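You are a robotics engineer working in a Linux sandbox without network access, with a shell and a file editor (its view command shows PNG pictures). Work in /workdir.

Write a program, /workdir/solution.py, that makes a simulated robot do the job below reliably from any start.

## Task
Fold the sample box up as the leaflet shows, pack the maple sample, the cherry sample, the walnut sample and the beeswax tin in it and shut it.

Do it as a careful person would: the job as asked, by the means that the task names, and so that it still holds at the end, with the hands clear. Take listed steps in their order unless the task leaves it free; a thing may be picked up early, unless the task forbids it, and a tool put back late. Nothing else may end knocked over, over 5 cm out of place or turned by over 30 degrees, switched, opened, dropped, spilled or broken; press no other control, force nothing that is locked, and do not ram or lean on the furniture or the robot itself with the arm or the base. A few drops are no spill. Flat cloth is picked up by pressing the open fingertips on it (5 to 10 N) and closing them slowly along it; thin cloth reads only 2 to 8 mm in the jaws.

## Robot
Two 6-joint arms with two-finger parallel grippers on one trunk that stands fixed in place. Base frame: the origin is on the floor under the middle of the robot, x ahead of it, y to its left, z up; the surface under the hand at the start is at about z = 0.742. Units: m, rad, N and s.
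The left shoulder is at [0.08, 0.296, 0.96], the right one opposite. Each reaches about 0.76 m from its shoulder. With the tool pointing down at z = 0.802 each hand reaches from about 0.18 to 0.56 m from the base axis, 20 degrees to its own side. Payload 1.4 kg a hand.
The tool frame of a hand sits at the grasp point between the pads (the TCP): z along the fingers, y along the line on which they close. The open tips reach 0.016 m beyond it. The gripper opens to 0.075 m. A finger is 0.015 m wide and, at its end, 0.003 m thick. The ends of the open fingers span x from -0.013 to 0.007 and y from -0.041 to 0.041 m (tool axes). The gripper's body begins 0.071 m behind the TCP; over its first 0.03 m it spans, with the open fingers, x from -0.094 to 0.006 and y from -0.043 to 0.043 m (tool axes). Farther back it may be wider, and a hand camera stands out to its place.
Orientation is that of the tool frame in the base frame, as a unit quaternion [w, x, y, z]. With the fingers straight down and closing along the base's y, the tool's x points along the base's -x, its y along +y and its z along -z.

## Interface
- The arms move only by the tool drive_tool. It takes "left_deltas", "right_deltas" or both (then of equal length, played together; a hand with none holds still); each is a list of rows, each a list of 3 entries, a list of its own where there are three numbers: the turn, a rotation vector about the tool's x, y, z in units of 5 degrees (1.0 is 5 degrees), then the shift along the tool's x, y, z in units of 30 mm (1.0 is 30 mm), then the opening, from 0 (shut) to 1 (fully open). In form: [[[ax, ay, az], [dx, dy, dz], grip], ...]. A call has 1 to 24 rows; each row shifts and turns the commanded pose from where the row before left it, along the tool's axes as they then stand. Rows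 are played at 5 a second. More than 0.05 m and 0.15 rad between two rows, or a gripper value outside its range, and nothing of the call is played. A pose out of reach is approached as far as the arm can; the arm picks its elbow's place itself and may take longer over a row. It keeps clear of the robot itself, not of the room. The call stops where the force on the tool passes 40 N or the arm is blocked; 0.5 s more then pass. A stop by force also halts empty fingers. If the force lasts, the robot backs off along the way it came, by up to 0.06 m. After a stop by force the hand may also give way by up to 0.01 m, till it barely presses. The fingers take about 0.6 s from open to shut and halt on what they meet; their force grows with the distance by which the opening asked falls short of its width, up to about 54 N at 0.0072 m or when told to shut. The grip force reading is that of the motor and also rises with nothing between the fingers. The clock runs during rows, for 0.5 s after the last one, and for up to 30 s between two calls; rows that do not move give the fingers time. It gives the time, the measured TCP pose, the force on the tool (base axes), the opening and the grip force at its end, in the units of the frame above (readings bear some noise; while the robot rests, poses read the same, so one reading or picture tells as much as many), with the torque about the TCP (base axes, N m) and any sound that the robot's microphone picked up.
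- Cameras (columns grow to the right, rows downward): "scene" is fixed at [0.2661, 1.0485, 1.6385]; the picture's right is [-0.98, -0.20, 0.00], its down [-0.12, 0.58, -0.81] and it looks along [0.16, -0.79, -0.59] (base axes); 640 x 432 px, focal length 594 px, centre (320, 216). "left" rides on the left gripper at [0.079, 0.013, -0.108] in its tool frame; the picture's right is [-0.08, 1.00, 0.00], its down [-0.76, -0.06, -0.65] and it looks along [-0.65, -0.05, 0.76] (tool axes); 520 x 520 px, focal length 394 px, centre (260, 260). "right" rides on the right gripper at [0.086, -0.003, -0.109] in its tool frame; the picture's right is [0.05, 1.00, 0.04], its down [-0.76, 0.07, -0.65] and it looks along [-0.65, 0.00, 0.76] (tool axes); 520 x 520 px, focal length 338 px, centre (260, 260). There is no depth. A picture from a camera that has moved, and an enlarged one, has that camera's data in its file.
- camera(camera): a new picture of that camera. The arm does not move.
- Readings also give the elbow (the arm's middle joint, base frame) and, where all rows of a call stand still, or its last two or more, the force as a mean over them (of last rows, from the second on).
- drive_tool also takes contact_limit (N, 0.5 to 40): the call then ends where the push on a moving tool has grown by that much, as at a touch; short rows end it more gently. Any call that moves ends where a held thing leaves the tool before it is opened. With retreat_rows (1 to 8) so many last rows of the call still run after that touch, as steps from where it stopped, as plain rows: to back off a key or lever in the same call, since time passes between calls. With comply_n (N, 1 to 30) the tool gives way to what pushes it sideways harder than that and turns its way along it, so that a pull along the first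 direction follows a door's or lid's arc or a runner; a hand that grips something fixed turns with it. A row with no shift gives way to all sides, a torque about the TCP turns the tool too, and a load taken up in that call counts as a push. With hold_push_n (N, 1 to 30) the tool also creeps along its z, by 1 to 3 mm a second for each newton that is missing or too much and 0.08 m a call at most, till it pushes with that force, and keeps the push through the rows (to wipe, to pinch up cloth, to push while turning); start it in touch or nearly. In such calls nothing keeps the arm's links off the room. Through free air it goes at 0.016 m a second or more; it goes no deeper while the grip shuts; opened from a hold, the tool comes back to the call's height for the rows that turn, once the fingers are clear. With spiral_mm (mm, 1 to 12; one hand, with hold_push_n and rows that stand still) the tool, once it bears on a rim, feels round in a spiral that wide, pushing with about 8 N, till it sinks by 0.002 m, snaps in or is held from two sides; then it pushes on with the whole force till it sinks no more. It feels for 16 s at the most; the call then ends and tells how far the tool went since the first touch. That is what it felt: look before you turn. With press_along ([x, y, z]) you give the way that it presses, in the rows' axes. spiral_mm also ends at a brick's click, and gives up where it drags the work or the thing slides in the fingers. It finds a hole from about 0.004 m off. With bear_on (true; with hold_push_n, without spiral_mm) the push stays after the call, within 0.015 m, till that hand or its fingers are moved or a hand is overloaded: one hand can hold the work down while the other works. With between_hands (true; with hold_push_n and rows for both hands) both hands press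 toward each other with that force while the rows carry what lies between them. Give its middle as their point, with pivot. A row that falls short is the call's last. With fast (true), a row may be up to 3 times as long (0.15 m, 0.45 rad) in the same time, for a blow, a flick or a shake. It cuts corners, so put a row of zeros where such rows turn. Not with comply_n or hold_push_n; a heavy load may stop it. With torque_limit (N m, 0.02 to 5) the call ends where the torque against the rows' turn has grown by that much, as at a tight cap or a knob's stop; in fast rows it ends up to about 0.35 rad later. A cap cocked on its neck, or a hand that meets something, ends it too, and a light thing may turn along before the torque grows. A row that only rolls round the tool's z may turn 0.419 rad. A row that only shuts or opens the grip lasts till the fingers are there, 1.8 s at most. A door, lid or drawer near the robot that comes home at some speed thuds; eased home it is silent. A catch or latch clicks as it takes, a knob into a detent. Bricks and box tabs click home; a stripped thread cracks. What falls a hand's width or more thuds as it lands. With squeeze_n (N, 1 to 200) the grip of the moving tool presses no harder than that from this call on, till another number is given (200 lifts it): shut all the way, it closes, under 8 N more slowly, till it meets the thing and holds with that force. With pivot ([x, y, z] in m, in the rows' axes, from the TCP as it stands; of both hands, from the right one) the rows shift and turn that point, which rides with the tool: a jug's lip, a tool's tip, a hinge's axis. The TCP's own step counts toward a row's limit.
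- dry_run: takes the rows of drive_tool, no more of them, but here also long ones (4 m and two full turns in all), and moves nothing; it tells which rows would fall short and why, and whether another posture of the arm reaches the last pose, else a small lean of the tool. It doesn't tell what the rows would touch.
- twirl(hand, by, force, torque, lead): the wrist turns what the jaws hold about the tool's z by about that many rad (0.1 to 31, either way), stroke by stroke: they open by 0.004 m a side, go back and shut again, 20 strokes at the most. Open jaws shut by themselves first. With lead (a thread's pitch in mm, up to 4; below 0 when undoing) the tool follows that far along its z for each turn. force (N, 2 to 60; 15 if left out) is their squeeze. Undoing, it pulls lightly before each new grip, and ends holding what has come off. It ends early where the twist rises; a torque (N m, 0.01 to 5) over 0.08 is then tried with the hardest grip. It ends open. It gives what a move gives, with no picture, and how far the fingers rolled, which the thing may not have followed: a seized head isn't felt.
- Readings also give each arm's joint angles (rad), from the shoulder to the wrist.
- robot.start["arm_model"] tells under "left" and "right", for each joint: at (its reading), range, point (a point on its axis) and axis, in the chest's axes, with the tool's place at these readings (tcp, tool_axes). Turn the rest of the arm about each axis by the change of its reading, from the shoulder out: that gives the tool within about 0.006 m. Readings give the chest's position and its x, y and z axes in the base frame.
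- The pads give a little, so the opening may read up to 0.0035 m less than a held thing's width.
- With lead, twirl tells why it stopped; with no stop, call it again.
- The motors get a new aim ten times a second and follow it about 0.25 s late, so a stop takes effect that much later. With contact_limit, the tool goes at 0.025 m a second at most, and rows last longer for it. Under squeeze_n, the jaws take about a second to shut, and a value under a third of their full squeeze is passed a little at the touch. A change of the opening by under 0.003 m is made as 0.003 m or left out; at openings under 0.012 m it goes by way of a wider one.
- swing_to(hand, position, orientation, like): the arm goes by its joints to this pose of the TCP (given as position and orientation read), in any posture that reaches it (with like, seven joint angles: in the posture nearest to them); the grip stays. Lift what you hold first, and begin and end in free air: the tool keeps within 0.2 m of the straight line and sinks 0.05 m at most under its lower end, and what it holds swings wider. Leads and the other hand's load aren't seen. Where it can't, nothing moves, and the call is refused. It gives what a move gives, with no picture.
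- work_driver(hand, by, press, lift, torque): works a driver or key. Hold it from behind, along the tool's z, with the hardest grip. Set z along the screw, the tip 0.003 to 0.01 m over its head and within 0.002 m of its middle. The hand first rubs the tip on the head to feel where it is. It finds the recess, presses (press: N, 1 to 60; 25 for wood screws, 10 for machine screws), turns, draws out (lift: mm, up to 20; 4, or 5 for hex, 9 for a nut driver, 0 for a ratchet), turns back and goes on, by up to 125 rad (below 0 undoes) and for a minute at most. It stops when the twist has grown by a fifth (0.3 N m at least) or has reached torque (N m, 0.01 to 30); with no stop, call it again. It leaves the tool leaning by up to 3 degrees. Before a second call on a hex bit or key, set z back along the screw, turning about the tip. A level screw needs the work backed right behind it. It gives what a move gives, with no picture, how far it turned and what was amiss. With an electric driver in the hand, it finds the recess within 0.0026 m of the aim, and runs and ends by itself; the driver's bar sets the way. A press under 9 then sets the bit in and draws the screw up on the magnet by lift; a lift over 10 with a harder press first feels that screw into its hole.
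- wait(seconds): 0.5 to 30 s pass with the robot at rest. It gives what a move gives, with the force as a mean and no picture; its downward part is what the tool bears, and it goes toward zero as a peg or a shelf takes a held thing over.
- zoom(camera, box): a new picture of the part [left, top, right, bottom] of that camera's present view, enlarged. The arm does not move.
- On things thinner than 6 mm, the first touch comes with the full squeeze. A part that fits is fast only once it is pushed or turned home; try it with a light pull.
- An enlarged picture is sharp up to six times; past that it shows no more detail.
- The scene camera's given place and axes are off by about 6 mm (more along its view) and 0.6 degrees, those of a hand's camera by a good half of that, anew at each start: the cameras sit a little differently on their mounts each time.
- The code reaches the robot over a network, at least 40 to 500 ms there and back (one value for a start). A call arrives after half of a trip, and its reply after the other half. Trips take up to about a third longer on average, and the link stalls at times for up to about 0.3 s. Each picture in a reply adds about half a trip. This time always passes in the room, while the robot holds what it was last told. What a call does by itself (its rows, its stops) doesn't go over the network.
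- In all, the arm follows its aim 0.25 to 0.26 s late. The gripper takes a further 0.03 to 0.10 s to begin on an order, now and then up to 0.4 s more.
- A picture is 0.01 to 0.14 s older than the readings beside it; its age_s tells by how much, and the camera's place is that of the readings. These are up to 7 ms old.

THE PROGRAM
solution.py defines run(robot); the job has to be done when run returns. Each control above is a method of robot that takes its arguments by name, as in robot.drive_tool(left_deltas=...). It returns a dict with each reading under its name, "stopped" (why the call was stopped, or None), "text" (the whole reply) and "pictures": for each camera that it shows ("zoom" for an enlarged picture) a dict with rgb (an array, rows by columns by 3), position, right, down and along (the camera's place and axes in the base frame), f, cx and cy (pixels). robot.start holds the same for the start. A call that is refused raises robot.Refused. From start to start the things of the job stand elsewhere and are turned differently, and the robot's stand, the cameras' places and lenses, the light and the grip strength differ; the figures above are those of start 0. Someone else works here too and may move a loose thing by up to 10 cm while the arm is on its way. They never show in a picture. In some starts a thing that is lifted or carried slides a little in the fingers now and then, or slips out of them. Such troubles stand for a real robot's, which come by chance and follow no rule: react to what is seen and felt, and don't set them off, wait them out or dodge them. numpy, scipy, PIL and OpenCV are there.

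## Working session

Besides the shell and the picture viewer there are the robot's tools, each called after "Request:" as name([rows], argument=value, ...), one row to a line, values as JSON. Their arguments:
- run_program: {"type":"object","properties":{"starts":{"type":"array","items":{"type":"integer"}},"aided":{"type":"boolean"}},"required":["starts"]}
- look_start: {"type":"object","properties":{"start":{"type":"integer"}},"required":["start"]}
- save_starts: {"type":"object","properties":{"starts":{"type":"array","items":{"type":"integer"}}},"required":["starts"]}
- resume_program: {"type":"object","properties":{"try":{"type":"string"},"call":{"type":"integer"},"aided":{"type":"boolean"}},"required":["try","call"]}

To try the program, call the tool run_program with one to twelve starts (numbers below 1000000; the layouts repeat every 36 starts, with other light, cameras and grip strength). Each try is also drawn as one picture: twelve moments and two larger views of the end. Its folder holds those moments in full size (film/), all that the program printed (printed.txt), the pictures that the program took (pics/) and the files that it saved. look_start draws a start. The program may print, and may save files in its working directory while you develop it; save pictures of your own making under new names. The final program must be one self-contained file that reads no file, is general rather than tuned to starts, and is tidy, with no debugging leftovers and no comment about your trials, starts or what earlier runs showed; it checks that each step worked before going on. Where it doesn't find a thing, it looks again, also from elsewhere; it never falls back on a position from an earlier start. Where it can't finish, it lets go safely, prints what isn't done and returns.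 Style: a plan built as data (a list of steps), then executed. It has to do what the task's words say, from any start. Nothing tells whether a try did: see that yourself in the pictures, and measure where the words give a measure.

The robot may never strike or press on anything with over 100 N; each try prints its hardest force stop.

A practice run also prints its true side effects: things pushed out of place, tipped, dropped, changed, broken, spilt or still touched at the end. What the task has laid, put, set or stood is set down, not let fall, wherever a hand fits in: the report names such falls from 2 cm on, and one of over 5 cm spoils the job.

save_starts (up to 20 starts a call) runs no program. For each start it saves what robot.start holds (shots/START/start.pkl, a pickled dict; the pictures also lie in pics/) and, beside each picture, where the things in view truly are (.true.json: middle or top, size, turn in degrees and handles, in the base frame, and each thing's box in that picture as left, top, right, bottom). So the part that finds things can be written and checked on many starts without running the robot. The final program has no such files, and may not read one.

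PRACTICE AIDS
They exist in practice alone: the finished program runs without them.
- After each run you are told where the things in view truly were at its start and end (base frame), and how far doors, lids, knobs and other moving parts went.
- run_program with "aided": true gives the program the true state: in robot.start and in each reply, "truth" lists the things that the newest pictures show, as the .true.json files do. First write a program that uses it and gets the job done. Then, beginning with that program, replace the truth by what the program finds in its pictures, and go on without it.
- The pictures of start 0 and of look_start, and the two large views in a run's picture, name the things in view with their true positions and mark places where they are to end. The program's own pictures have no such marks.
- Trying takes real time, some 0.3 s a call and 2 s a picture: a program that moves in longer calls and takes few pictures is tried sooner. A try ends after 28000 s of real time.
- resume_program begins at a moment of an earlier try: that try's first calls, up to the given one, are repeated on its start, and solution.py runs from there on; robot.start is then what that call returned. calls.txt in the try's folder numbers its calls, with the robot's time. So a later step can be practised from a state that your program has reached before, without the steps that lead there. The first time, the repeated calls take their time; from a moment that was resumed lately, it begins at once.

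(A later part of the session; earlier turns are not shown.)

```bash
cd /workdir && cat src/fold.py
```

```text
# ---------------------------------------------------------------- folding

ROLLED = ("front wall", "wall top", "inner wall")
FRONT_WORK, BACK_WORK = 0.07, -0.01
STAND_OFF = pose(None, (0.03, 0, -0.06))


def springback(angle):
    """By how many degrees a crease opens again after it was bent that far."""
    return min(angle, 0.42 * angle + 6)


class Crease:
    """The crease of a panel that starts flat on the table, at the place where it is worked."""

    DEPTH = 0.014

    def __init__(self, carton, name, spot):
        panel, T = carton.panels[name], carton.place
        self.name, self.width = name, np.ptp(panel.corners @ panel.axis)
        self.length = max(np.max((carton.panels[other].corners - panel.crease) @ panel.out) for other in carton.carried_by(name))
        self.out, self.axis = T[:3, :3] @ panel.out, T[:3, :3] @ panel.axis
        self.origin = apply(T, panel.crease)
        self.origin += self.axis * (self.axis @ (carton.at(*spot, 0) - self.origin))

    def radial(self, angle):
        return cosd(angle) * self.out + sind(angle) * EZ

    def normal(self, angle):
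        return self.radial(angle + 90)

    def finger(self, R, gap):
        """The tip of the outer finger's pad in the tool frame; of the inner one for a negative gap."""
        return TIP + np.sign(R[:, 1] @ self.out) * gap / 2 * EY

    def pinched(self, R, roll, gap):
        """The pose with the inner fingertip on the card just behind the crease."""
        point = self.origin - 0.010 * self.out + (CARD / 2 + 0.005 * abs(R[2, 0])) * EZ
        return tip_at(turn(self.axis, roll) @ R, point, self.finger(R, -gap))

    def pushed(self, angle, moment):
        """Where an upright finger's tip is that holds the panel at an angle, and the force that it needs."""
        corner = self.origin + self.length * self.radial(angle) - CARD / 2 * self.normal(angle)
        if angle > 90:
            return corner - self.DEPTH * self.radial(angle), moment / (self.length - self.DEPTH) * self.normal(angle)
        way = self.normal(max(angle, 80))
        return corner - min(self.DEPTH, self.length * sind(angle)) * EZ, moment / self.length * way / (way @ self.normal(angle))

    def angle_at(self, point):
        """The angle at which the panel is held by an upright finger with its tip at this point."""
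        run, rise = (point - self.origin) @ self.out, (point - self.origin)[2]
        if run > CARD / 2:
            return np.degrees(np.arccos(min(1, (run - CARD / 2) / self.length)))
        return np.degrees(np.arctan2(-run, rise) + np.arcsin(CARD / 2 / max(np.hypot(run, rise), CARD))) + 90


class Job(Bench):
    stiffness = 0.026

    def hand(self, role):
        """The hand at the box's "front" or the one at its "lid"."""
        return HANDS[(role == "lid") == (self.carton.near > 0)]

    def slide_blank(self):
        """Drags the flat blank to its workplace with the fingertips of both hands."""
        carton, rig, target = self.carton, self.rig, self.workplace(FRONT_WORK)
        for hand in HANDS:
            self.park(hand)
            self.set_gap(hand, 0)
        for _ in range(4):
            middle = pose(None, (0, 0.07, 0))
            miss = difference(carton.place @ middle, target @ middle)
            print('slide miss', miss[:2]*1000, np.degrees(miss[5:])) #D
            if np.linalg.norm(miss[:2]) < 0.015 and abs(miss[5]) < 0.06:
                return
            motions = [blend(carton.place @ middle, target @ middle, share) @ inverse(carton.place @ middle)
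                       for share in np.linspace(0, 1.08, 7)]
            ways = {}
            for role, lidwards in (("front", (-60, -105)), ("lid", (200, 260, 305))):
                hand, options = self.hand(role), []
                for nearer, lidward in itertools.product((0, 65), lidwards):
                    track = [apply(motion, carton.at(nearer, lidward, 1.5)) for motion in motions]
                    points = (track[0] + 0.03 * EZ, *track[::3], track[-1] + 0.06 * EZ)
                    options += [Option(2 * cost + nearer / 30, [tip_at(R, point) for point in points], (R, track))
                                for cost, R in self.leanings(hand, track[3], 30) if self.tabletop.room(np.array(track)) > 0.015]
                option = self.choose(hand, options, still=2)
                self.travel(hand, option.postures[0])
                R, track = option.detail
                pull = 5 * (track[-1] - track[0]) / max(0.008, np.linalg.norm(track[-1] - track[0]))
                ways[hand] = [Goal(option.poses[1], -11 * EZ, TIP)] + [Goal(tip_at(R, p), pull - 11 * EZ, TIP) for p in track[1:]]
            rig.move({hand: [Goal(way[0].pose)] + way for hand, way in ways.items()}, speed=0.03)
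            for _ in range(3):
                lags = {hand: (apply(way[-1].pose, TIP) - apply(rig.tool(hand), TIP)) * (1, 1, 0) for hand, way in ways.items()}
                print('    lags', [l*1000 for l in lags.values()]) #D
                if np.abs(list(lags.values())).max() < 0.005:
                    break
                rig.move({hand: Goal(pose(None, np.clip(lag, -0.02, 0.02)) @ rig.aim(hand), rig.arms[hand].load[:3], TIP)
                          for hand, lag in lags.items()}, speed=0.03)
            stand = {hand: rig.tool(hand) for hand in HANDS}
            rig.move({hand: [Goal(T, -7 * EZ, TIP), Goal(T), Goal(raised(T, 0.05), rows=3)] for hand, T in stand.items()})
            self.park(self.hand("lid"))
            self.viewpoint(self.hand("front"), apply(target, (0, 0.04, 0)), carton.way(1, -1, 0))
            carton.place = target.copy()
            self.watch(self.hand("front"), reach=0.12)
        raise Failure("the blank doesn't slide to its place")

    def straddles(self, crease):
        """(Cost, orientation) of a hand whose jaws close across a crease."""
        for side in (1, -1):
            for lean in range(-40, 41, 10):
                yield lean ** 2 / 30, turn(crease.out, lean) @ tool_axes(-EZ, side * crease.axis)

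    def pry(self, hand, R, crease):
        """Starts a flat panel upward: pinches it between its edge and a fingertip behind the crease, and rolls the hand."""
        rig, wide = self.rig, crease.length + 0.019

        def goal(roll, gap, force=None, **more):
            force = force or np.interp(roll, (15, 35), (24, 16))
            return Goal(crease.pinched(R, roll, gap), -force * EZ - max(0, roll) / 10 * crease.out, crease.finger(R, -gap), **more)

        rig.move({hand: [Goal(raised(goal(-3, wide).pose, height)) for height in (0.02, -0.003)] + [goal(-3, wide, 12)]}, speed=0.05)
        s1(self, hand, crease.finger(R, -wide), 'down') #D
        try:
            rig.move({hand: [goal(-3, wide, 12, opening=0), goal(-3, wide - 0.008, 12, rows=8)]}, squeeze_n=7.9)
            gap = min(rig.gap(hand), crease.length + 0.012)
            if gap > crease.length - 0.002:
                way = [goal(-3, gap, 12, opening=gap - 0.003), goal(-3, gap - 0.002)]
                way += [goal(roll, gap - 0.003, rows=3) for roll in (3, 8, 13, 18)] + [goal(20, gap - 0.005, opening=gap - 0.0062)]
                rig.move({hand: way + [goal(roll, gap - 0.006, rows=2) for roll in (25, 30, 35)]}, squeeze_n=200)
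                print('     pry', gap, mm(self, apply(rig.tool(hand), crease.finger(R, -rig.gap(hand)))), rig.gap(hand), rig.reply[hand+'_gripper_force'], [true_angle(self, n) for n in self.carton.carried_by(crease.name)]) #D
            rig.move({hand: Goal(rig.aim(hand), -5 * EZ, crease.finger(R, -wide), opening=wide)}, squeeze_n=200)
        except Halt:
            print('     pry slipped') #D
            self.set_gap(hand, wide)
        rig.move({hand: [Goal(raised(rig.aim(hand), 0.003)), Goal(raised(crease.pinched(R, 0, wide), 0.065), rows=3)]}, rest=1)

    def sweep(self, hand, R, crease, peak):
        """Pushes a raised panel over to an angle with the pad of one finger, and eases it back."""
        rig, start = self.rig, self.carton.angles[crease.name]
        wide, lift = max(0.035, crease.length * cosd(start) + 0.019), 0.005 * abs(R[2, 0]) * EZ

        def goal(angle, share=1.0, extra=0.0):
            gap = np.interp(angle, (start, max(80, start + 1)), (wide, 0.035))
            point, force = crease.pushed(angle, self.stiffness * crease.width * springback(max(angle, 90)))
            tip = crease.finger(R, gap)
            return Goal(tip_at(R, point + lift, tip), share * force + extra * unit(force), tip, gap)

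        first = goal(start, 0)
        beside = pose(None, 0.007 * crease.out) @ first.pose
        rig.move({hand: [Goal(raised(beside, 0.03), opening=first.opening), Goal(beside), first]}, speed=0.06)
        angle, extra = start, 0.0
        if start < 60:
            rig.move({hand: [goal(angle) for angle in np.linspace(start, 60, 7)]}, speed=0.02)
            angle = 60
            s1(self, hand, crease.finger(R, rig.gap(hand)), '60') #D
        for _ in range(14):
            aim = min(angle + 10, peak)
            rig.move({hand: goal(aim, min(1, (aim - start) / springback(aim)), extra)}, speed=0.02)
            tip = apply(rig.tool(hand), crease.finger(R, rig.gap(hand))) - lift
            angle = crease.angle_at(tip)
            if 0: print('     %.0f is %.0f r %.0f' % (aim, angle, 1000 * np.linalg.norm(np.cross(tip - crease.origin, crease.axis))), 'ff', dirn(self, rig.arms[hand].load[:3]), 'push', dirn(self, rig.push(hand, crease.finger(R, 0.035))), true_angle(self, crease.name)) #D
            if angle > min(peak - 1.5, aim + 18, 165):
                break
            extra = np.clip(extra + np.interp(angle, (100, 140), (0.1, 0.3)) * (aim - angle), -2, 12)
        if peak > 165:
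            angle = peak
            rig.move({hand: goal(peak, 1, 12)}, speed=0.02, rest=3)
        peek(self, hand, 'peak') #D
        rest = angle - springback(angle)
        back = [goal(step, max(0, 0.7 * (step - rest) / (angle - rest))) for step in np.linspace(angle, rest - 12, 8)]
        rig.move({hand: back + [Goal(raised(back[-1].pose, 0.045))]}, speed=0.05)
        self.carton.angles[crease.name] = rest

    def fold(self, role, name, spots, holds, peak, least):
        """Folds a flat panel over to a peak angle, at one of the spots, so that it stays at the least angle or more."""
        hand, options = self.hand(role), []
        wide = self.carton.panels[name].length + 0.019
        for cost, *spot in spots:
            crease = Crease(self.carton, name, spot)
            options += [Option(cost + more, [raised(crease.pinched(R, 0, wide), 0.065), *(crease.pinched(R, roll, wide) for roll in (-3, 35)),
                                             *(tip_at(R, crease.pushed(angle, 0)[0], crease.finger(R, 0.035)) for angle in (80, peak))], (R, spot))
                        for more, R in self.straddles(crease)]
        self.free_hands()
        option = self.hold(other_hand(hand), holds, self.feasible(hand, options, wide, but=self.carton.carried_by(name)))
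        R, spot = option.detail
        self.travel(hand, option.postures[0])
        self.watch(hand, reach=0.006)
        for _ in range(6):
            crease = Crease(self.carton, name, spot)
            if self.carton.angles[name] < 8:
                self.set_gap(hand, wide)
                self.pry(hand, R, crease)
                self.watch(hand, {name: (0, 40)}, reach=0.006)
            else:
                self.sweep(hand, R, crease, peak)
                self.rig.move({hand: Goal(raised(crease.pinched(R, 0, wide), 0.085))}, rest=1)
                self.watch(hand, {name: (10, 120), **{ear: (-55, 5) for ear in self.carton.carried_by(name)[1:]}})
            if self.carton.angles[name] >= least:
                return
        raise Failure(f"the {name} doesn't stay up")

    def on_ear(self, name, angle, facing, lean):
        """The pose of a hand that has an ear between its jaws."""
        ear = self.carton.panels[name]
        up = self.carton.panels[ear.parent].out
        R = turn(ear.axis, max(0, -angle)) @ tool_axes(-up, facing * ear.out) @ turn(EY, lean)
        return (self.carton.frames({name: angle, ear.parent: 92})[name]
                @ tip_at(R, ear.crease + (0.041 + 0.003 * facing) * ear.out + 0.045 * up, vec(-0.007, 0, -0.002)))

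    def tuck(self, role, name, holds, wall=None, peak=160, least=75):
        """Twists an ear inward between the jaws, so far that it stays at about a right angle."""
        hand, rig, carton = self.hand(role), self.rig, self.carton
        side, start, options = carton.panels[name].parent, carton.angles[name], []
        for facing, first, last in itertools.product((1, -1), range(-30, 31, 15), range(-30, 31, 15)):
            def grasp(angle, facing=facing, leans=(first, last)):
                return self.on_ear(name, angle, facing, np.interp(angle, (0, 150), leans))
            poses = [raised(grasp(start), 0.05)] + [grasp(angle) for angle in np.linspace(start, peak + 3, 5)] + [raised(grasp(85), 0.05)]
            options.append(Option((abs(first) + abs(last) + abs(first - last)) / 4, poses, grasp))
        self.free_hands()
        workers = self.feasible(hand, options, 0.026, but=[name, side])
        option = self.hold_by(other_hand(hand), wall, holds, workers) if wall else self.hold(other_hand(hand), holds, workers)
        grasp = option.detail
        self.set_gap(hand, 0.04)
        self.travel(hand, option.postures[0])
        self.watch(hand, reach=0.006)
        for _ in range(3):
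            first, start, rest = grasp(carton.angles[name]), max(carton.angles[name], 0), peak - 4 - springback(peak)
            rig.move({hand: [Goal(raised(first, 0.04)), Goal(first), Goal(grasp(start), opening=0.02), Goal(grasp(start), opening=0.005, rows=3)]}, speed=0.06)
            rig.move({hand: [Goal(grasp(angle)) for angle in np.linspace(start, peak, 12)]}, speed=0.04, rest=1)
            s1(self, hand); print('      ', np.degrees(difference(rig.aim(hand), rig.tool(hand))[3:]), angles(rig.robot)) #D
            rig.move({hand: [Goal(grasp(angle), opening=gap) for angle, gap in np.linspace((peak - 5, 0.013), (rest, 0.03), 6)]
                      + [Goal(raised(grasp(rest), 0.05))]}, speed=0.06, rest=1)
            carton.angles[name] = rest
            self.watch(hand, {side: (55, 100), name: (0, 130)})
            if carton.angles[name] >= least:
                return
            peak = min(peak + least + 8 - carton.angles[name], 170)
        raise Failure(f"the {name} doesn't stay in")

    def rolling(self, R, angles, gap):
        """The goal for the leading finger that holds the front wall, its top and the inner wall at these angles."""
        carton, depth, total = self.carton, 0.019, sum(angles)
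        frames, inward = carton.frames(dict(zip(ROLLED, angles))), carton.way(0, 1, 0)
        T = frames["inner wall"]
        contact = apply(T, (0, -0.1873 + depth * np.interp(total, (100, 120), (0, 1)), -CARD / 2))
        tip = contact - np.interp(total, (100, 120), (1, 0)) * (min(depth, contact[2] - self.table) * EZ + 0.27 * depth * inward) - 0.003 * inward
        force = np.interp(angles[0], (15, 60), (3.8, 2.6)) * inward + np.interp(angles[0], (0, 30, 85), (1, 0, -1.5)) * EZ
        point = TIP + np.sign(R[:, 1] @ inward) * gap / 2 * EY
        return Goal(tip_at(R, tip + 0.005 * abs(R[2, 0]) * EZ, point), force, point, gap)

    def roll_front(self, holds):
        hand, rig, carton = self.hand("front"), self.rig, self.carton
        crease = Crease(carton, "wall top", (0, 0))
        wide = crease.length + 0.019
        options = [Option(cost, [raised(crease.pinched(R, 0, wide), 0.065), crease.pinched(R, -3, wide), crease.pinched(R, 35, wide)]
                          + [self.rolling(R, angles, 0.045).pose for angles in ((45, 40, 5), (90, 60, 10), (90, 90, 80))], R)
                   for cost, R in self.straddles(crease)]
        self.free_hands()
        option = self.hold(other_hand(hand), holds, self.feasible(hand, options, wide, but=ROLLED))
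        R = option.detail
        self.travel(hand, option.postures[0])
        self.watch(hand, reach=0.006)
        for _ in range(4):
            self.set_gap(hand, wide)
            self.pry(hand, R, Crease(carton, "wall top", (0, 0)))
            self.watch(hand, {"wall top": (0, 40)}, reach=0.006)
            if carton.angles["wall top"] > 5:
                break
        self.R = R; checkpoint(self, 'pried') #D
        self.roll(hand, R)
        for name in (*ROLLED, "near side", "far side", "near front ear", "far front ear"):
            carton.angles[name] = 90.0
            carton.locked.add(name)
        self.watch(hand)

    def roll(self, hand, R):
        """Pushes the front wall up by the inner wall's edge, and goes on over the ears and down."""
        rig, carton, inward = self.rig, self.carton, self.carton.way(0, 1, 0)

        def finger(gap):
            return TIP + np.sign(R[:, 1] @ inward) * gap / 2 * EY

        def reached():
            return carton.measure(apply(rig.tool(hand), finger(rig.gap(hand))) - 0.005 * abs(R[2, 0]) * EZ)[1:]

        def goal(lidward, up, push, press, gap=0.066):
            point = carton.at(0, lidward, up) + 0.005 * abs(R[2, 0]) * EZ
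            return Goal(tip_at(R, point, finger(gap)), push * inward - press * EZ, finger(gap), gap)

        def tell(tag): print('    ', tag, reached(), 'g%.1f' % (rig.gap(hand) * 1000), dirn(self, rig.push(hand, finger(rig.gap(hand)))), angles(rig.robot)) #D
        start = vec(*(carton.angles[name] for name in ROLLED))
        first = pose(None, carton.way(0, -0.007, 0)) @ self.rolling(R, start, 0.012).pose
        rig.move({hand: [Goal(raised(first, 0.03), opening=0.012), Goal(first)]}, speed=0.06)
        top, inner = max(40, start[1] + 12), start[2] + 11
        stages = [(*start, 0.012), (start[0] + 6, start[1] + 12, inner - 5, 0.012), (max(35, start[0] + 10), top, inner, 0.03), (85, top + 10, inner, 0.06)]
        rig.move({hand: [self.rolling(R, values[:3], values[3]) for a, b in zip(stages, stages[1:]) for values in np.linspace(a, b, 5)[1:]]}, speed=0.025)
        tell('up') #D
        for press in (8, 8, 12, 15):
            for g in (goal(-51, 64, 1.5, 3.5), goal(-48, 54, 1.5, 5), goal(-48, 42, 1.5, press)):
                rig.move({hand: g}, speed=0.025)
                tell('') #D
            if reached()[1] < 46:
                break
            rig.move({hand: goal(-54, 72, 2, 2)}, speed=0.025)
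            tell('ease') #D
        rig.move({hand: [goal(-50, 38, 0, 6, 0.04), goal(-57, 30, 0, 5, 0.027), goal(-57, 10, 0, 4, 0.027)]}, speed=0.025)
        tell('down') #D
        rig.clicks = 0
        shut = goal(-73, 14, 2, 0, 0.01)
        shut.opening = 0
        rig.move({hand: shut}, speed=0.025, rest=5, squeeze_n=40)
        rig.move({hand: shut}, rest=3, squeeze_n=200)
        tell('shut') #D
        T = rig.tool(hand)
        tilted = about(apply(T, TIP), turn(np.cross(EZ, inward), 9)) @ T
        rig.move({hand: [Goal(T, -18 * EZ), Goal(tilted, -18 * EZ, rows=5), Goal(T, rows=5), Goal(T, opening=0.035, rows=3),
                         Goal(raised(T, 0.055))]}, speed=0.06)
        self.set_gap(hand, 0)
        top = tip_at(R, carton.at(0, -75, 54))
        rig.move({hand: [Goal(top), Goal(top, -27 * EZ, TIP), Goal(top, -27 * EZ, TIP, rows=2), Goal(top), Goal(raised(top, 0.05))]}, speed=0.06)
        tell('locked %d' % rig.clicks) #D

    def lidding(self, wall, lid, depth, share=1.0, nearer=0):
        """The goal for the finger that holds back wall and lid at these angles, its tip that far past the lid's edge."""
        carton, front, angle = self.carton, self.carton.way(0, -1, 0), wall + lid
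        T = carton.frames({"back wall": wall, "lid": lid})["lid"]
        edge = 0.328 if carton.angles["flap"] < 45 else 0.2855
        R = turn(np.cross(front, EZ), 30) @ tool_axes(-EZ, carton.way(1, 0, 0))
        gap = np.interp(angle, (90, 120), (0.066, 0.045))
        tip = apply(T, (carton.near * nearer, edge, -CARD / 2)) + depth / 1000 * (R[:, 2] if angle < 60 else -T[:3, 1])
        rise = np.interp(angle, (30, 60, 100, 130, 180), (45, 30, -10, -50, -80))
        point = TIP - np.sign(R[:, 1] @ front) * gap / 2 * EY
        return Goal(tip_at(R, tip, point), share * 1.2 * (cosd(rise) * front + sind(rise) * EZ), point, gap)
```

```bash
cd /workdir && cat src/pack.py src/items.py
```

```text
    # ------------------------------------------------------------ handling the things to pack

    def workplace(self, frontward):
        """The pose in which the box is worked on, its base that far toward the hand at its front."""
        near = self.carton.near
        ahead = next(x for x in np.arange(0.4, 0.6, 0.004) if self.tabletop.room(np.array([(x, -0.1, 0), (x, 0.1, 0)])) > 0.09)
        return pose(turn(EZ, 90 + 90 * near), (ahead, near * frontward, self.carton.place[2, 3]))

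    def hand_for(self, name):
        return HANDS[int(self.items[name].place[1, 3] < 0)]

    def update_items(self, views):
        """Moves the known things to where these pictures show them; tells which were seen."""
        def unlike(pair):
            known, seen = self.items[pair[0]], pair[1]
            return min(known.distance(seen), 0.05) / 0.25 + np.linalg.norm(np.log(known.colour / seen.colour))

        matched = {}
        for name, item in sorted(itertools.product(self.items, self.items_in(views)), key=unlike):
            if (name not in matched and name not in self.packed and item not in matched.values()
                    and item.is_round == self.items[name].is_round and unlike((name, item)) < 0.7):
                print('    seen', name, (item.place[:2, 3] - self.items[name].place[:2, 3]) * 1000, '%.2f' % unlike((name, item)), item.size[0] * 1000 // 1) #D
                matched[name], self.items[name].place = item, item.place
        return list(matched)

    def find_item(self, name):
        """Looks for a thing from above its last place, then all over the table."""
        hand, point = self.hand_for(name), self.items[name].place[:3, 3]
        self.viewpoint(hand, point, self.rig.arms[hand].chain.points[0] - point)
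        if name in self.update_items([self.rig.look(hand)]):
            return
        self.park(other_hand(hand))
        for hands, jitter in (([hand], 0), ([other_hand(hand)], 0), (HANDS, 0.25)):
            if name in self.update_items(self.overview(hands, jitter)):
                return
        raise Failure(f"the {name} isn't found")

    def plan_carry(self, hand, name, places):
        """Picks one of the places (cost, pose) and a grasp, as the tool's pose in the thing's frame, that suits it."""
        item, options = self.items[name], []
        neighbours = [other.block() for other in self.items.values() if other is not item]
        for heading, lean in itertools.product(range(0, 360, 30 if item.is_round else 180), range(-50, 31, 10)):
            R = turn(EZ, heading) @ tool_axes(-EZ, EX) @ turn(EY, lean)
            grasp = tip_at(R, (0.005 + 0.005 * abs(R[2, 0])) * EZ)
            taking = [item.place @ grasp @ STAND_OFF, item.place @ grasp, raised(item.place @ grasp, 0.04)]
            tips = np.column_stack([apply(taking[1], [TIP + side * (item.size[1] / 2 + 0.01) * EY for side in (1, -1)]), [0.003] * 2])
            crowding = max(0, 0.004 - min(block.clearance(tips) for block in neighbours)) * 1e4
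            if self.postures(hand, taking):
                options += [Option(cost + abs(lean) / 2 + crowding, taking + [raised(place @ grasp, 0.07), place @ grasp], (grasp, place))
                            for cost, place in places]
        option = self.choose(hand, options, item.size[1], but=[*self.items, *ROLLED, "near back ear", "far back ear"])
        return option.postures, *option.detail

    def take(self, name, places):
        """Picks a thing up and carries it to above one of the places. Gives the hand, the grasp and that place."""
        item, rig = self.items[name], self.rig
        for _ in range(5):
            hand, expected = self.hand_for(name), item.place
            self.park(other_hand(hand))
            try:
                postures, grasp, place = self.plan_carry(hand, name, places)
            except Failure:
                self.draw_closer(hand, name)
                continue
            self.set_gap(hand, 0.075)
            self.travel(hand, postures[0])
            if name not in self.update_items([rig.look(hand)]):
                self.find_item(name)
            item.place = min((item.place @ pose(turn(EZ, angle)) for angle in range(0, 360, 1 if item.is_round else 180)),
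                             key=lambda turned: abs(difference(expected, turned)[5]))
            if np.linalg.norm(difference(expected, item.place) * (1, 1, 0, 0, 0, 0.1)) > 0.025:
                continue
            self.travel(hand, postures[0])
            T, wide = item.place @ grasp, min(0.075, item.size[1] + 0.022)
            rig.move({hand: [Goal(raised(T, 0.03), opening=wide), Goal(T)]}, speed=0.08)
            self.settle(hand, Goal(T), 0.002)
            rig.move({hand: Goal(rig.aim(hand), opening=0)}, rest=5, squeeze_n=22)
            grasp = pose(None, EY * -apply(inverse(item.place) @ rig.tool(hand), TIP)) @ inverse(item.place) @ rig.tool(hand)
            rig.move({hand: Goal(raised(T, 0.04))}, speed=0.08)
            print('    took', name, 'gap %.1f' % (rig.gap(hand) * 1000), apply(grasp, TIP) * 1000) #D
            if self.grips(hand, name):
                rig.arms[hand].held = item.balls(inverse(grasp))
                self.carried = name
                self.travel(hand, postures[3])
                return hand, grasp, place
        raise Failure(f"the {name} can't be picked up")

    def grips(self, hand, name):
        return abs(self.rig.gap(hand) - self.items[name].size[1]) < 0.008

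    def put(self, name, hand, grasp, place, spare):
        """Lowers the held thing onto a place, opens the jaws by so much and rises."""
        rig, T = self.rig, place @ grasp
        rig.move({hand: Goal(raised(T, 0.06))}, speed=0.08)
        self.settle(hand, Goal(raised(T, 0.06)))
        lowered = raised(rig.aim(hand), -0.0615)
        if not self.grips(hand, name):
            raise Failure(f"the {name} has slipped out of the fingers")
        rig.move({hand: [Goal(raised(lowered, 0.02)), Goal(lowered, rows=3)]}, speed=0.05)
        s1(self, hand, tag='put') #D
        rig.move({hand: [Goal(lowered, opening=rig.gap(hand) + spare), Goal(lowered, rows=5), Goal(raised(lowered, 0.07))]},
                 speed=0.06, squeeze_n=200)
        self.items[name].place, self.carried, rig.arms[hand].held = place, None, np.zeros((0, 4))

    def draw_closer(self, hand, name):
        """Drags a thing that is too far off for a grasp toward the shoulder, with the fingertips on its top."""
        item, rig = self.items[name], self.rig
        home = (rig.arms[hand].chain.points[0] - item.place[:3, 3]) * (1, 1, 0)
        spot = apply(item.place, item.size * (0.25 * (item.place[:3, 0] @ unit(home)), 0, 1))
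        options = []
        for aside, length in itertools.product(range(-45, 46, 15), (0.06, 0.1, 0.14)):
            pull = turn(EZ, aside) @ unit(home)
            track = np.vstack([item.balls(pose(None, pull * length * share) @ item.place) for share in (0.33, 0.67, 1)])
            room = min(thing.clearance(track - (0, 0, 0.008, 0)) for thing in self.low_things([name])[1:] + [self.tabletop])
            options.append((abs(np.linalg.norm(home - pull * length) - 0.45) + 10 * max(0, 0.012 - room), aside, pull * length))
        pull = min(options)[2]
        options = [Option(cost, [tip_at(R, point) for point in (spot + 0.03 * EZ, spot, spot + pull, spot + pull + 0.05 * EZ)])
                   for cost, R in self.leanings(hand, spot, 60)]
        option = self.choose(hand, options, but=[name])
        self.approach(hand, option, 0)
        _, first, last, above = option.poses
        force = 3 * unit(pull) - 7 * EZ
        rig.move({hand: [Goal(first), Goal(first, -7 * EZ, TIP), Goal(first, force, TIP), Goal(last, force, TIP), Goal(last), Goal(above)]}, speed=0.05)
        print('    dragged', name, pull * 1000) #D
        item.place = pose(None, pull) @ item.place
        self.find_item(name)

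    def clear_bench(self):
        """Sets the things to pack down within easy reach and out of the way of the folding."""
        places = [self.workplace(frontward) for frontward in (FRONT_WORK, BACK_WORK)]
        needed = [Block(place, (-0.06, -0.24, -1), (0.06, 0.38, 1)) for place in places]
        places += [blend(self.carton.place, places[0], share) for share in (0.15, 0.4, 0.7)]
        needed += [Block(place, (-u, front, -1), (u, back, 1)) for place in places
                   for u, front, back in ((0.16, -0.16, 0.28), (0.11, -0.21, 0.345))]

        def reach(name, point):
            return np.linalg.norm((point - self.rig.arms[self.hand_for(name)].chain.points[0])[:2])

        def in_the_way(name, place, margin):
            return min(block.clearance(self.items[name].balls(place)) for block in needed) < margin

        def free_spots(name, heading, margin):
            item, others, spots = self.items[name], self.low_things([name])[1:], []
            for point in GROUND[42::3, ::2].reshape(-1, 3) + self.table * EZ:
                place = pose(turn(EZ, heading), point)
                if (0.22 < reach(name, point) < 0.54 and self.tabletop.room(item.corners(place)) > 0.008 + margin
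                        and not in_the_way(name, place, margin)
                        and min(thing.clearance(item.balls(place)) for thing in others) > 0.016 + margin):
                    spots.append((100 * (abs(point[1]) + abs(point[0] - 0.33)), place))
            return [(cost, place @ pose(turn(EZ, angle))) for cost, place in sorted(spots, key=lambda spot: spot[0])[:100:10]
                    for angle in range(0, 360, 90 if item.is_round else 180)]

        tended = set()
        for _ in range(8):
            names = [name for name, item in self.items.items() if in_the_way(name, item.place, -0.02 * (name in tended))
                     or reach(name, item.place[:3, 3]) > 0.48 and name not in tended]
            if not names:
                return
            name = min(names, key=lambda name: reach(name, self.items[name].place[:3, 3]))
            spots = free_spots(name, 0, 0.012) or sum((free_spots(name, heading, 0) for heading in (0, 45, 90, 135)), [])
            if spots:
                self.put(name, *self.take(name, spots), 0.018)
                print('  staged', name, self.items[name].place[:2, 3] * 1000) #D
            tended.add(name)
        raise Failure("the things to pack stay in the way")


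# ---------------------------------------------------------------- the table and the things on it

CELL = 0.004
GROUND = np.stack(np.meshgrid(np.arange(0.08, 1.0, CELL), np.arange(-0.8, 0.8, CELL), 0.0, indexing="ij"), -1)[:, :, 0]
SAMPLES = ("maple sample", "cherry sample", "walnut sample")
TIN = "beeswax tin"


def disc(diameter):
    return cv2.getStructuringElement(cv2.MORPH_ELLIPSE, (int(diameter / CELL) | 1,) * 2)


def cells(points):
    """Row and column in GROUND under these points."""
    return np.clip(np.round((points[..., :2] - GROUND[0, 0, :2]) / CELL), 0, vec(*GROUND.shape[:2]) - 1).astype(np.int32)


def largest_patch(mask, least_width):
    mask = cv2.morphologyEx(mask.astype(np.uint8), cv2.MORPH_OPEN, disc(least_width))
    _, labels = cv2.connectedComponents(mask)
    return labels == 1 + np.argmax(np.bincount(labels.ravel(), minlength=2)[1:])


def cells_within(points):
    """Mask of the cells inside the convex hull of these points."""
    mask = np.zeros(GROUND.shape[:2], np.uint8)
    return cv2.fillConvexPoly(mask, cv2.convexHull(np.ascontiguousarray(cells(points)[:, ::-1])), 1)


class Tabletop:
    """A map of the table: how far each place is from its rim and from the leaflet, which is an obstacle."""

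    def __init__(self, views, level, blank):
        bare, other = np.zeros((2, *GROUND.shape[:2]))
        for view in views:
            pixels = view.pixels(GROUND + level * EZ)
            shown, cold = view.shows(pixels), sample(view.warmth, pixels) < -0.075
            bare, other = bare + (shown & cold), other + (shown & ~cold)
        card = cv2.dilate(cells_within(apply(blank, outline_samples()[0])), disc(0.02)) > 0
        table = largest_patch((bare > other) | card, 0.03) & ~card
        if not table.any():
            raise Failure("the table isn't seen")
        table = cells_within(GROUND[table])
        self.from_rim = cv2.distanceTransform(table, cv2.DIST_L2, 5) * CELL
        leaflet = largest_patch((table > 0) & ~card & (4 * bare < other), 0.05)
        self.from_leaflet = cv2.distanceTransform(np.uint8(~leaflet), cv2.DIST_L2, 5) * CELL - 0.01
        self.top = level + 0.3

    def room(self, points):
        """How far the bare table reaches round all of these points."""
        return np.min(np.minimum(self.from_rim[tuple(cells(points).T)], self.from_leaflet[tuple(cells(points).T)]))

    def clearance(self, balls):
        aside = self.from_leaflet[tuple(cells(balls).T)]
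        return np.min(np.hypot(np.maximum(aside, 0), np.maximum(balls[:, 2] - self.top, 0)) - balls[:, 3])


class Item:
    """A thing to pack: a sample or the round tin, with the pose of the middle of its underside."""

    def __init__(self, is_round, place):
        self.is_round, self.place = is_round, place
        self.usual = vec(0.05, 0.05, 0.019) if is_round else vec(0.1, 0.04, 0.018)
        self.size = self.usual
        self.quality, self.colour = 0.0, np.ones(3)

    def block(self):
        return Block(self.place, self.size * (-0.5, -0.5, 0), self.size * (0.5, 0.5, 1))

    def balls(self, place=None):
        """Balls that about cover it."""
        spots = [(0, 0)] if self.is_round else [(x, y) for x in (-0.4, -0.13, 0.13, 0.4) for y in (-0.25, 0.25)]
        spots += [(0.28 * cosd(angle), 0.28 * sind(angle)) for angle in range(0, 360, 60) if self.is_round]
        points = apply(self.place if place is None else place, np.array([(x, y, 0.7) for x, y in spots]) * self.size)
        return np.column_stack([points, np.full(len(points), 0.0125)])

    def corners(self, place=None):
        shares = np.array(list(itertools.product((-0.5, 0.5), (-0.5, 0.5), (0, 1))))
        return apply(self.place if place is None else place, shares * self.size)

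    def distance(self, other):
        return np.linalg.norm(self.place[:2, 3] - other.place[:2, 3])

    def rim(self):
        """Marks round the top, as shares of its size, and the way outward at each."""
        if self.is_round:
            out = np.array([(cosd(angle), sind(angle), 0) for angle in range(0, 360, 9)])
            return out / 2 + EZ, out
        marks = [(side * way / 2 + run * np.cross(EZ, way) + EZ, side * way) for way, count in ((EX, 8), (EY, 14))
                 for side in (1, -1) for run in np.linspace(-0.42, 0.42, count)]
        return map(np.array, zip(*marks))

    def fit(self, view):
        """Fits place and size to the edges in a picture, and notes how well that went and the top's colour."""
        marks, out = self.rim()
        eye = apply(inverse(self.place), view.place[:3, 3])
        facing = (np.sum((eye - marks * self.size) * out, axis=1) > 0.15 * eye[2]) & (not self.is_round)
        marks, out = np.vstack([marks, marks[facing] - EZ]), np.vstack([out, out[facing]])

        def placed(step):
            return nudged(self.place, vec(step[0], step[1], 0, 0, 0, step[2] / 0.04)), self.usual * (1 + step[3] / 0.04)

        def contrast(step, widths):
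            place, size = placed(step)
            pixels = view.pixels(apply(place, (marks * size)[:, None] + out[:, None] * np.outer((1, -1), widths).reshape(-1, 1)))
            outer, inner = np.split(sample(view.smooth, pixels), 2, axis=1)
            change = np.linalg.norm((outer - inner) / (outer + inner + 20), axis=2)
            return np.tanh(change / 0.2).mean(axis=1)[view.shows(pixels).all(axis=1)]

        step = np.zeros(4)
        for width in (0.003, 0.0015, 0.0007, 0.0003):
            moves = [vec(*move) * width for move in itertools.product((0, -1, 1), repeat=4) if np.count_nonzero(move) < 3]
            for _ in range(6):
                options = [step + move for move in moves if abs(step[3] + move[3]) < 0.006 and not (self.is_round and move[2])]
                best = int(np.argmax([contrast(option, (0.0008, 0.001 + width, 0.001 + 2 * width)).sum() for option in options]))
                step = options[best]
                if best == 0:
                    break
        self.quality = np.sum(contrast(step, (0.002,)) > 0.3) / len(marks)
        self.place, self.size = placed(step)
        top, around = (np.median(sample(view.smooth, view.pixels(apply(self.place, marks * self.size + out * run))), axis=0)
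                       for run in (-0.007, 0.02))
        self.colour = top / (around + 5)


def spot_items(view, level):
    """The samples and tins that a picture shows lying on the table."""
    pixels = view.pixels(GROUND + (level + 0.012) * EZ)
    shown, warmth = view.shows(pixels), sample(view.warmth, pixels)
    shown &= np.linalg.norm(GROUND[..., :2] - view.place[:2, 3], axis=-1) < 2 * (view.place[2, 3] - level)
    warm, cold = (np.float32(shown * np.clip(share, 0, 1)) for share in ((warmth + 0.07) / 0.07, (-0.03 - warmth) / 0.05))
    offsets = np.stack(np.meshgrid(*[np.arange(-22, 23) * CELL] * 2, indexing="ij"), -1)
    found = []
    for is_round, headings in ((False, range(0, 180, 10)), (True, (0,))):
        scores = []
        for heading in headings:
            beyond = (np.linalg.norm(offsets, axis=-1) - 0.025 if is_round else
                      np.max(np.abs(offsets @ turn(EZ, heading)[:2, :2]) - (0.05, 0.02), axis=-1))
            inside, ring = (cv2.filter2D(values, -1, np.float32(kernel / kernel.sum())) for values, kernel in
                            ((warm, beyond < -0.003), (cold, np.abs(beyond - 0.013) < 0.008)))
            scores.append(np.where(inside > 0.8, 2 * inside + ring - 2, 0))
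        best, heading = np.max(scores, axis=0), np.argmax(scores, axis=0)
        while best.max() > 0.55:
            at = np.unravel_index(best.argmax(), best.shape)
            item = Item(is_round, pose(turn(EZ, headings[heading[at]]), GROUND[at] + level * EZ))
            item.fit(view)
            best[np.linalg.norm(GROUND - GROUND[at], axis=-1) < 0.035] = 0
            yellow = item.colour[1] > 1.5 * item.colour[2]
            if item.quality > 0.7 and (yellow or not is_round) and all(
                    other.block().clearance(item.balls()) > -0.012 for other in found):
                item.quality -= np.linalg.norm(view.place[:3, 3] - item.place[:3, 3]) / view.f * 100
                found.append(item)
    return found
```

```bash
cd /workdir && cat src/survey.py; cat tools/trace.py; cat out outs
```

```text
    # ------------------------------------------------------------ learning the arms' errors and the table

    def overview(self, hands, jitter=0.0):
        """Pictures of the whole table from high above."""
        views = []
        for hand in hands:
            self.set_gap(hand, 0.075)
            for q in OVERVIEW:
                self.travel(hand, q + jitter * vec(-1, 0, 0, 0, -0.5, 2))
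                views.append(self.rig.look(hand))
            self.park(hand)
        return views + [self.rig.look_scene(GROUND[30:190:10, 25:380:10].reshape(-1, 3) + self.table * EZ)]

    def find_blank(self, views):
        """The rough pose of the flat blank; learns the cameras' tints from it."""
        blank, _ = match_blank(views, self.table, (0.45, 0), 0.3, range(0, 360, 4))
        around = GROUND[cv2.dilate(cells_within(apply(blank, outline_samples()[0])), disc(0.12)) > 0] + self.table * EZ
        for camera in self.rig.tints:
            own = [view for view in views if view.camera == camera]
            for view in own:
                view.balance(USUAL_TINT)
            warmth = np.concatenate([sample(view.warmth, view.pixels(around))[view.shows(view.pixels(around))] for view in own])
            if len(warmth) > 2000 and np.ptp(np.percentile(warmth, (15, 80))) > 0.15:
                self.rig.tints[camera] = np.percentile(warmth, (15, 80))
            for view in own:
                view.balance(self.rig.tints[camera])
        ways_round = [blank, blank @ about(vec(0, 0.06, 0), turn(EZ, 180))]
        return max(ways_round, key=lambda guess: sum(match_near(view, guess)[1] for view in views))

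    def survey_postures(self, hand, blank, count):
        """Postures, as unlike each other and the earlier ones as may be, from which a hand sees much of the blank."""
        arm, random = self.rig.arms[hand], np.random.default_rng(1)
        points, other = apply(blank, outline_samples()[0]), Balls(self.rig.balls(other_hand(hand)))
        view = View(self.rig.robot.start["pictures"][hand], hand)
        view.hide_solids(gripper_solids(0), 6, arm.mount)
        found = []
        for _ in range(12000):
            q = random.uniform((-0.5, -0.2, 0.35, -0.2, 0.7, -1.9), (1.4, 1.45, 2.4, 1.5, 2.4, 1.9))
            T = arm.chain.forward(q)
            if not 0.08 < T[2, 3] - self.table < 0.18 or np.linalg.norm(T[:2, 3] - points.mean(axis=0)[:2]) > 0.28:
                continue
            seen = points[view.shows(view.pixels(points, T @ arm.mount))]
            if len(seen) > 170 and np.linalg.svd(seen - seen.mean(axis=0), compute_uv=False)[1] > 0.07 * len(seen) ** 0.5:
                balls = arm_balls(arm, q, 0)
                if (min(thing.clearance(balls) for thing in TRUNK) > 0.01
                        and min(thing.clearance(balls) for thing in self.low_things()[:1] + [self.tabletop, other]) > 0.06):
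                    found.append(q)
        earlier = [arm.aim] + [view.joints for view, *_ in self.survey.sightings if view.camera == hand]
        rest, order = [], [arm.aim]
        for _ in range(min(count, len(found))):
            rest.append(found[np.argmax(cdist(found, earlier + rest, w=vec(3, 3, 2, 2, 3, 0.5)).min(axis=1))])
        while rest:
            order.append(rest.pop(np.argmin(cdist(rest, order[-1:]))))
        print('candidates', len(found)) #D
        return order[1:]

    def sight(self, views):
        """Adds pictures of the flat blank to the survey."""
        for view in views:
            blank = self.survey.blanks[-1]
            found = fit_blank(view, match_near(view, blank)[0])
            if found:
                d = difference(blank, view.place @ found[0]); print(view.camera[0], (d[:3]*1000).round(), np.degrees(d[3:]), end='; ') #D
                self.survey.add(view, found)
            else: print('no', view.camera[0], end='; ') #D
        self.survey.solve()
        self.table = self.survey.blanks[-1][2, 3] - CARD / 2

    def tour(self, hand, count):
        self.set_gap(hand, 0)
        for q in self.survey_postures(hand, self.survey.blanks[-1], count):
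            self.travel(hand, q, [floor(self.table + 0.035)])
            self.sight([self.rig.look(hand)])
        self.park(hand)

    def sight_fingertips(self, hand):
        """Adds to the survey where a hand's camera sees the fingertips, against the blank."""
        arm = self.rig.arms[hand]
        for lidward, height in ((0.05, 0.085), (0.15, 0.085), (0, 0.11), (0.1, 0.11)):
            point = apply(self.survey.blanks[-1], (0, lidward, 0))
            sight = unit(TIP - arm.mount[:3, 3])
            options = [Option(cost, [tip_at(R, point + R @ sight * height / (R @ sight)[2])])
                       for cost, R in self.leanings(hand, point) if (R @ sight)[2] < -0.4]
            self.travel(hand, self.choose(hand, options, 0.075, avoid=[self.tabletop]).postures[0], [floor(self.table + 0.035)])
            self.set_gap(hand, 0.075)
            opened = self.rig.look(hand)
            self.set_gap(hand, 0)
            shut = self.rig.look(hand)
            tips = find_fingertips(opened, shut, arm.mount)
            if tips is not None:
                self.survey.fingertips[hand] = (opened.without_picture(), opened.gap - shut.gap, tips)
                self.sight([shut])
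                return
        raise Failure(f"the {hand} camera doesn't see the fingertips")

    def map_table(self, views):
        for view in views:
            view.place = self.survey.place_of(view)
        self.tabletop = Tabletop(views, self.table, self.survey.blanks[-1])

    def look_around(self):
        """Finds the blank, learns from it where the arms and cameras truly are, and finds the things to pack."""
        views = []
        for hand in sorted(HANDS, key=lambda hand: -abs(self.rig.tool(hand)[1, 3])):
            self.park(hand)
        for jitter in (0, 0.15, 0.3):
            views += self.overview(HANDS, jitter)
            self.survey = Survey(self.rig, self.find_blank(views))
            self.sight(views)
            if len(self.survey.sightings) > 2:
                break
        else:
            raise Failure("the blank isn't found")
        self.map_table(views)
        for hand in HANDS:
            self.sight_fingertips(hand)
            self.tour(hand, 5)
        self.carton = Carton(self.survey.blanks[-1])
        self.map_table(views)
        for jitter in (0.2, 0.35, None):
            if self.name_items(views):
                return
            if jitter:
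                views += self.overview(HANDS, jitter)
        raise Failure("not all things to pack are found")

    def items_in(self, views):
        """The things that these pictures show on the table, the best seen first."""
        found = []
        for view in views:
            view.hide_solids(self.carton.solids(), 2)
            found += spot_items(view, self.table)
        distinct = []
        for item in sorted(found, key=lambda item: -item.quality):
            if self.tabletop.room(item.place[None, :3, 3]) > 0 and all(item.distance(other) > 0.035 for other in distinct):
                distinct.append(item)
        return distinct

    def name_items(self, views):
        """Tells the things to pack apart, if all of them are seen."""
        found = self.items_in(views)
        samples, tins = ([item for item in found if item.is_round == kind] for kind in (False, True))
        if len(samples) < 3 or not tins:
            return False
        maple = max(samples[:3], key=lambda item: item.colour[1])
        walnut, cherry = sorted((item for item in samples[:3] if item is not maple), key=lambda item: item.colour[0])
        self.items = dict(zip((*SAMPLES, TIN), (maple, cherry, walnut, tins[0])))
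        return True

    def recalibrate(self):
        self.survey.blanks.append(self.carton.place)
        for hand in HANDS:
            self.park(hand)
        self.sight([self.rig.look_scene(self.carton.corners())])
        for hand in HANDS:
            self.tour(hand, 7)
        self.carton.place = self.survey.blanks[-1]
exec(open('/workdir/tools/lib.py').read())
# trace.py RUN CK first last [hands] : tip of each hand in the box frame of the latest watch
L=load_log(sys.argv[1]); job=load_job(sys.argv[2]); a,b=int(sys.argv[3]),int(sys.argv[4]); rig=job.rig; np.set_printoptions(precision=0)
f=lambda v:'('+' '.join('%.0f'%x for x in v)+')'; g=lambda v:'('+' '.join('%.1f'%x for x in v)+')'
for e in L:
    if e['kind']=='watch': job.carton=e['after']
    if a<=e['n']<=b and e['kind']=='move':
        rig.reply=e['r']; out=[]
        for h in HANDS:
            if len(sys.argv)>5 and h[0] not in sys.argv[5]: continue
            arm=rig.arms[h]; arm.sent,arm.aim,arm.load=e['sent'][h],e['aim'][h],e['load'][h]; arm.drift*=0
            out.append('%s aim %s is %s ff %s push %s g%.0f'%(h[0],f(mm(job,apply(rig.aim(h),TIP))),f(mm(job,apply(rig.tool(h),TIP))),g(dirn(job,arm.load[:3])),g(dirn(job,rig.push(h,TIP))),rig.gap(h)*1000))
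        print(e['n'],*out,e['box'].replace('0.','.').replace(' tilt 0',''))
#!/bin/bash
date; d=$(ls -d /workdir/runs/* | sort -V | tail -1); echo $d; cut -c1-${2:-220} $d/printed.txt | head -n -1 | tail -${1:-80}
#!/bin/bash
# outs REGEX [width] : grep over all starts of the last run
date; n=$(ls /workdir/runs | sort -V | tail -1 | cut -d_ -f1); for d in /workdir/runs/${n}_*; do echo "== $d"; grep -E "$1" $d/printed.txt | cut -c1-${2:-200}; done
```

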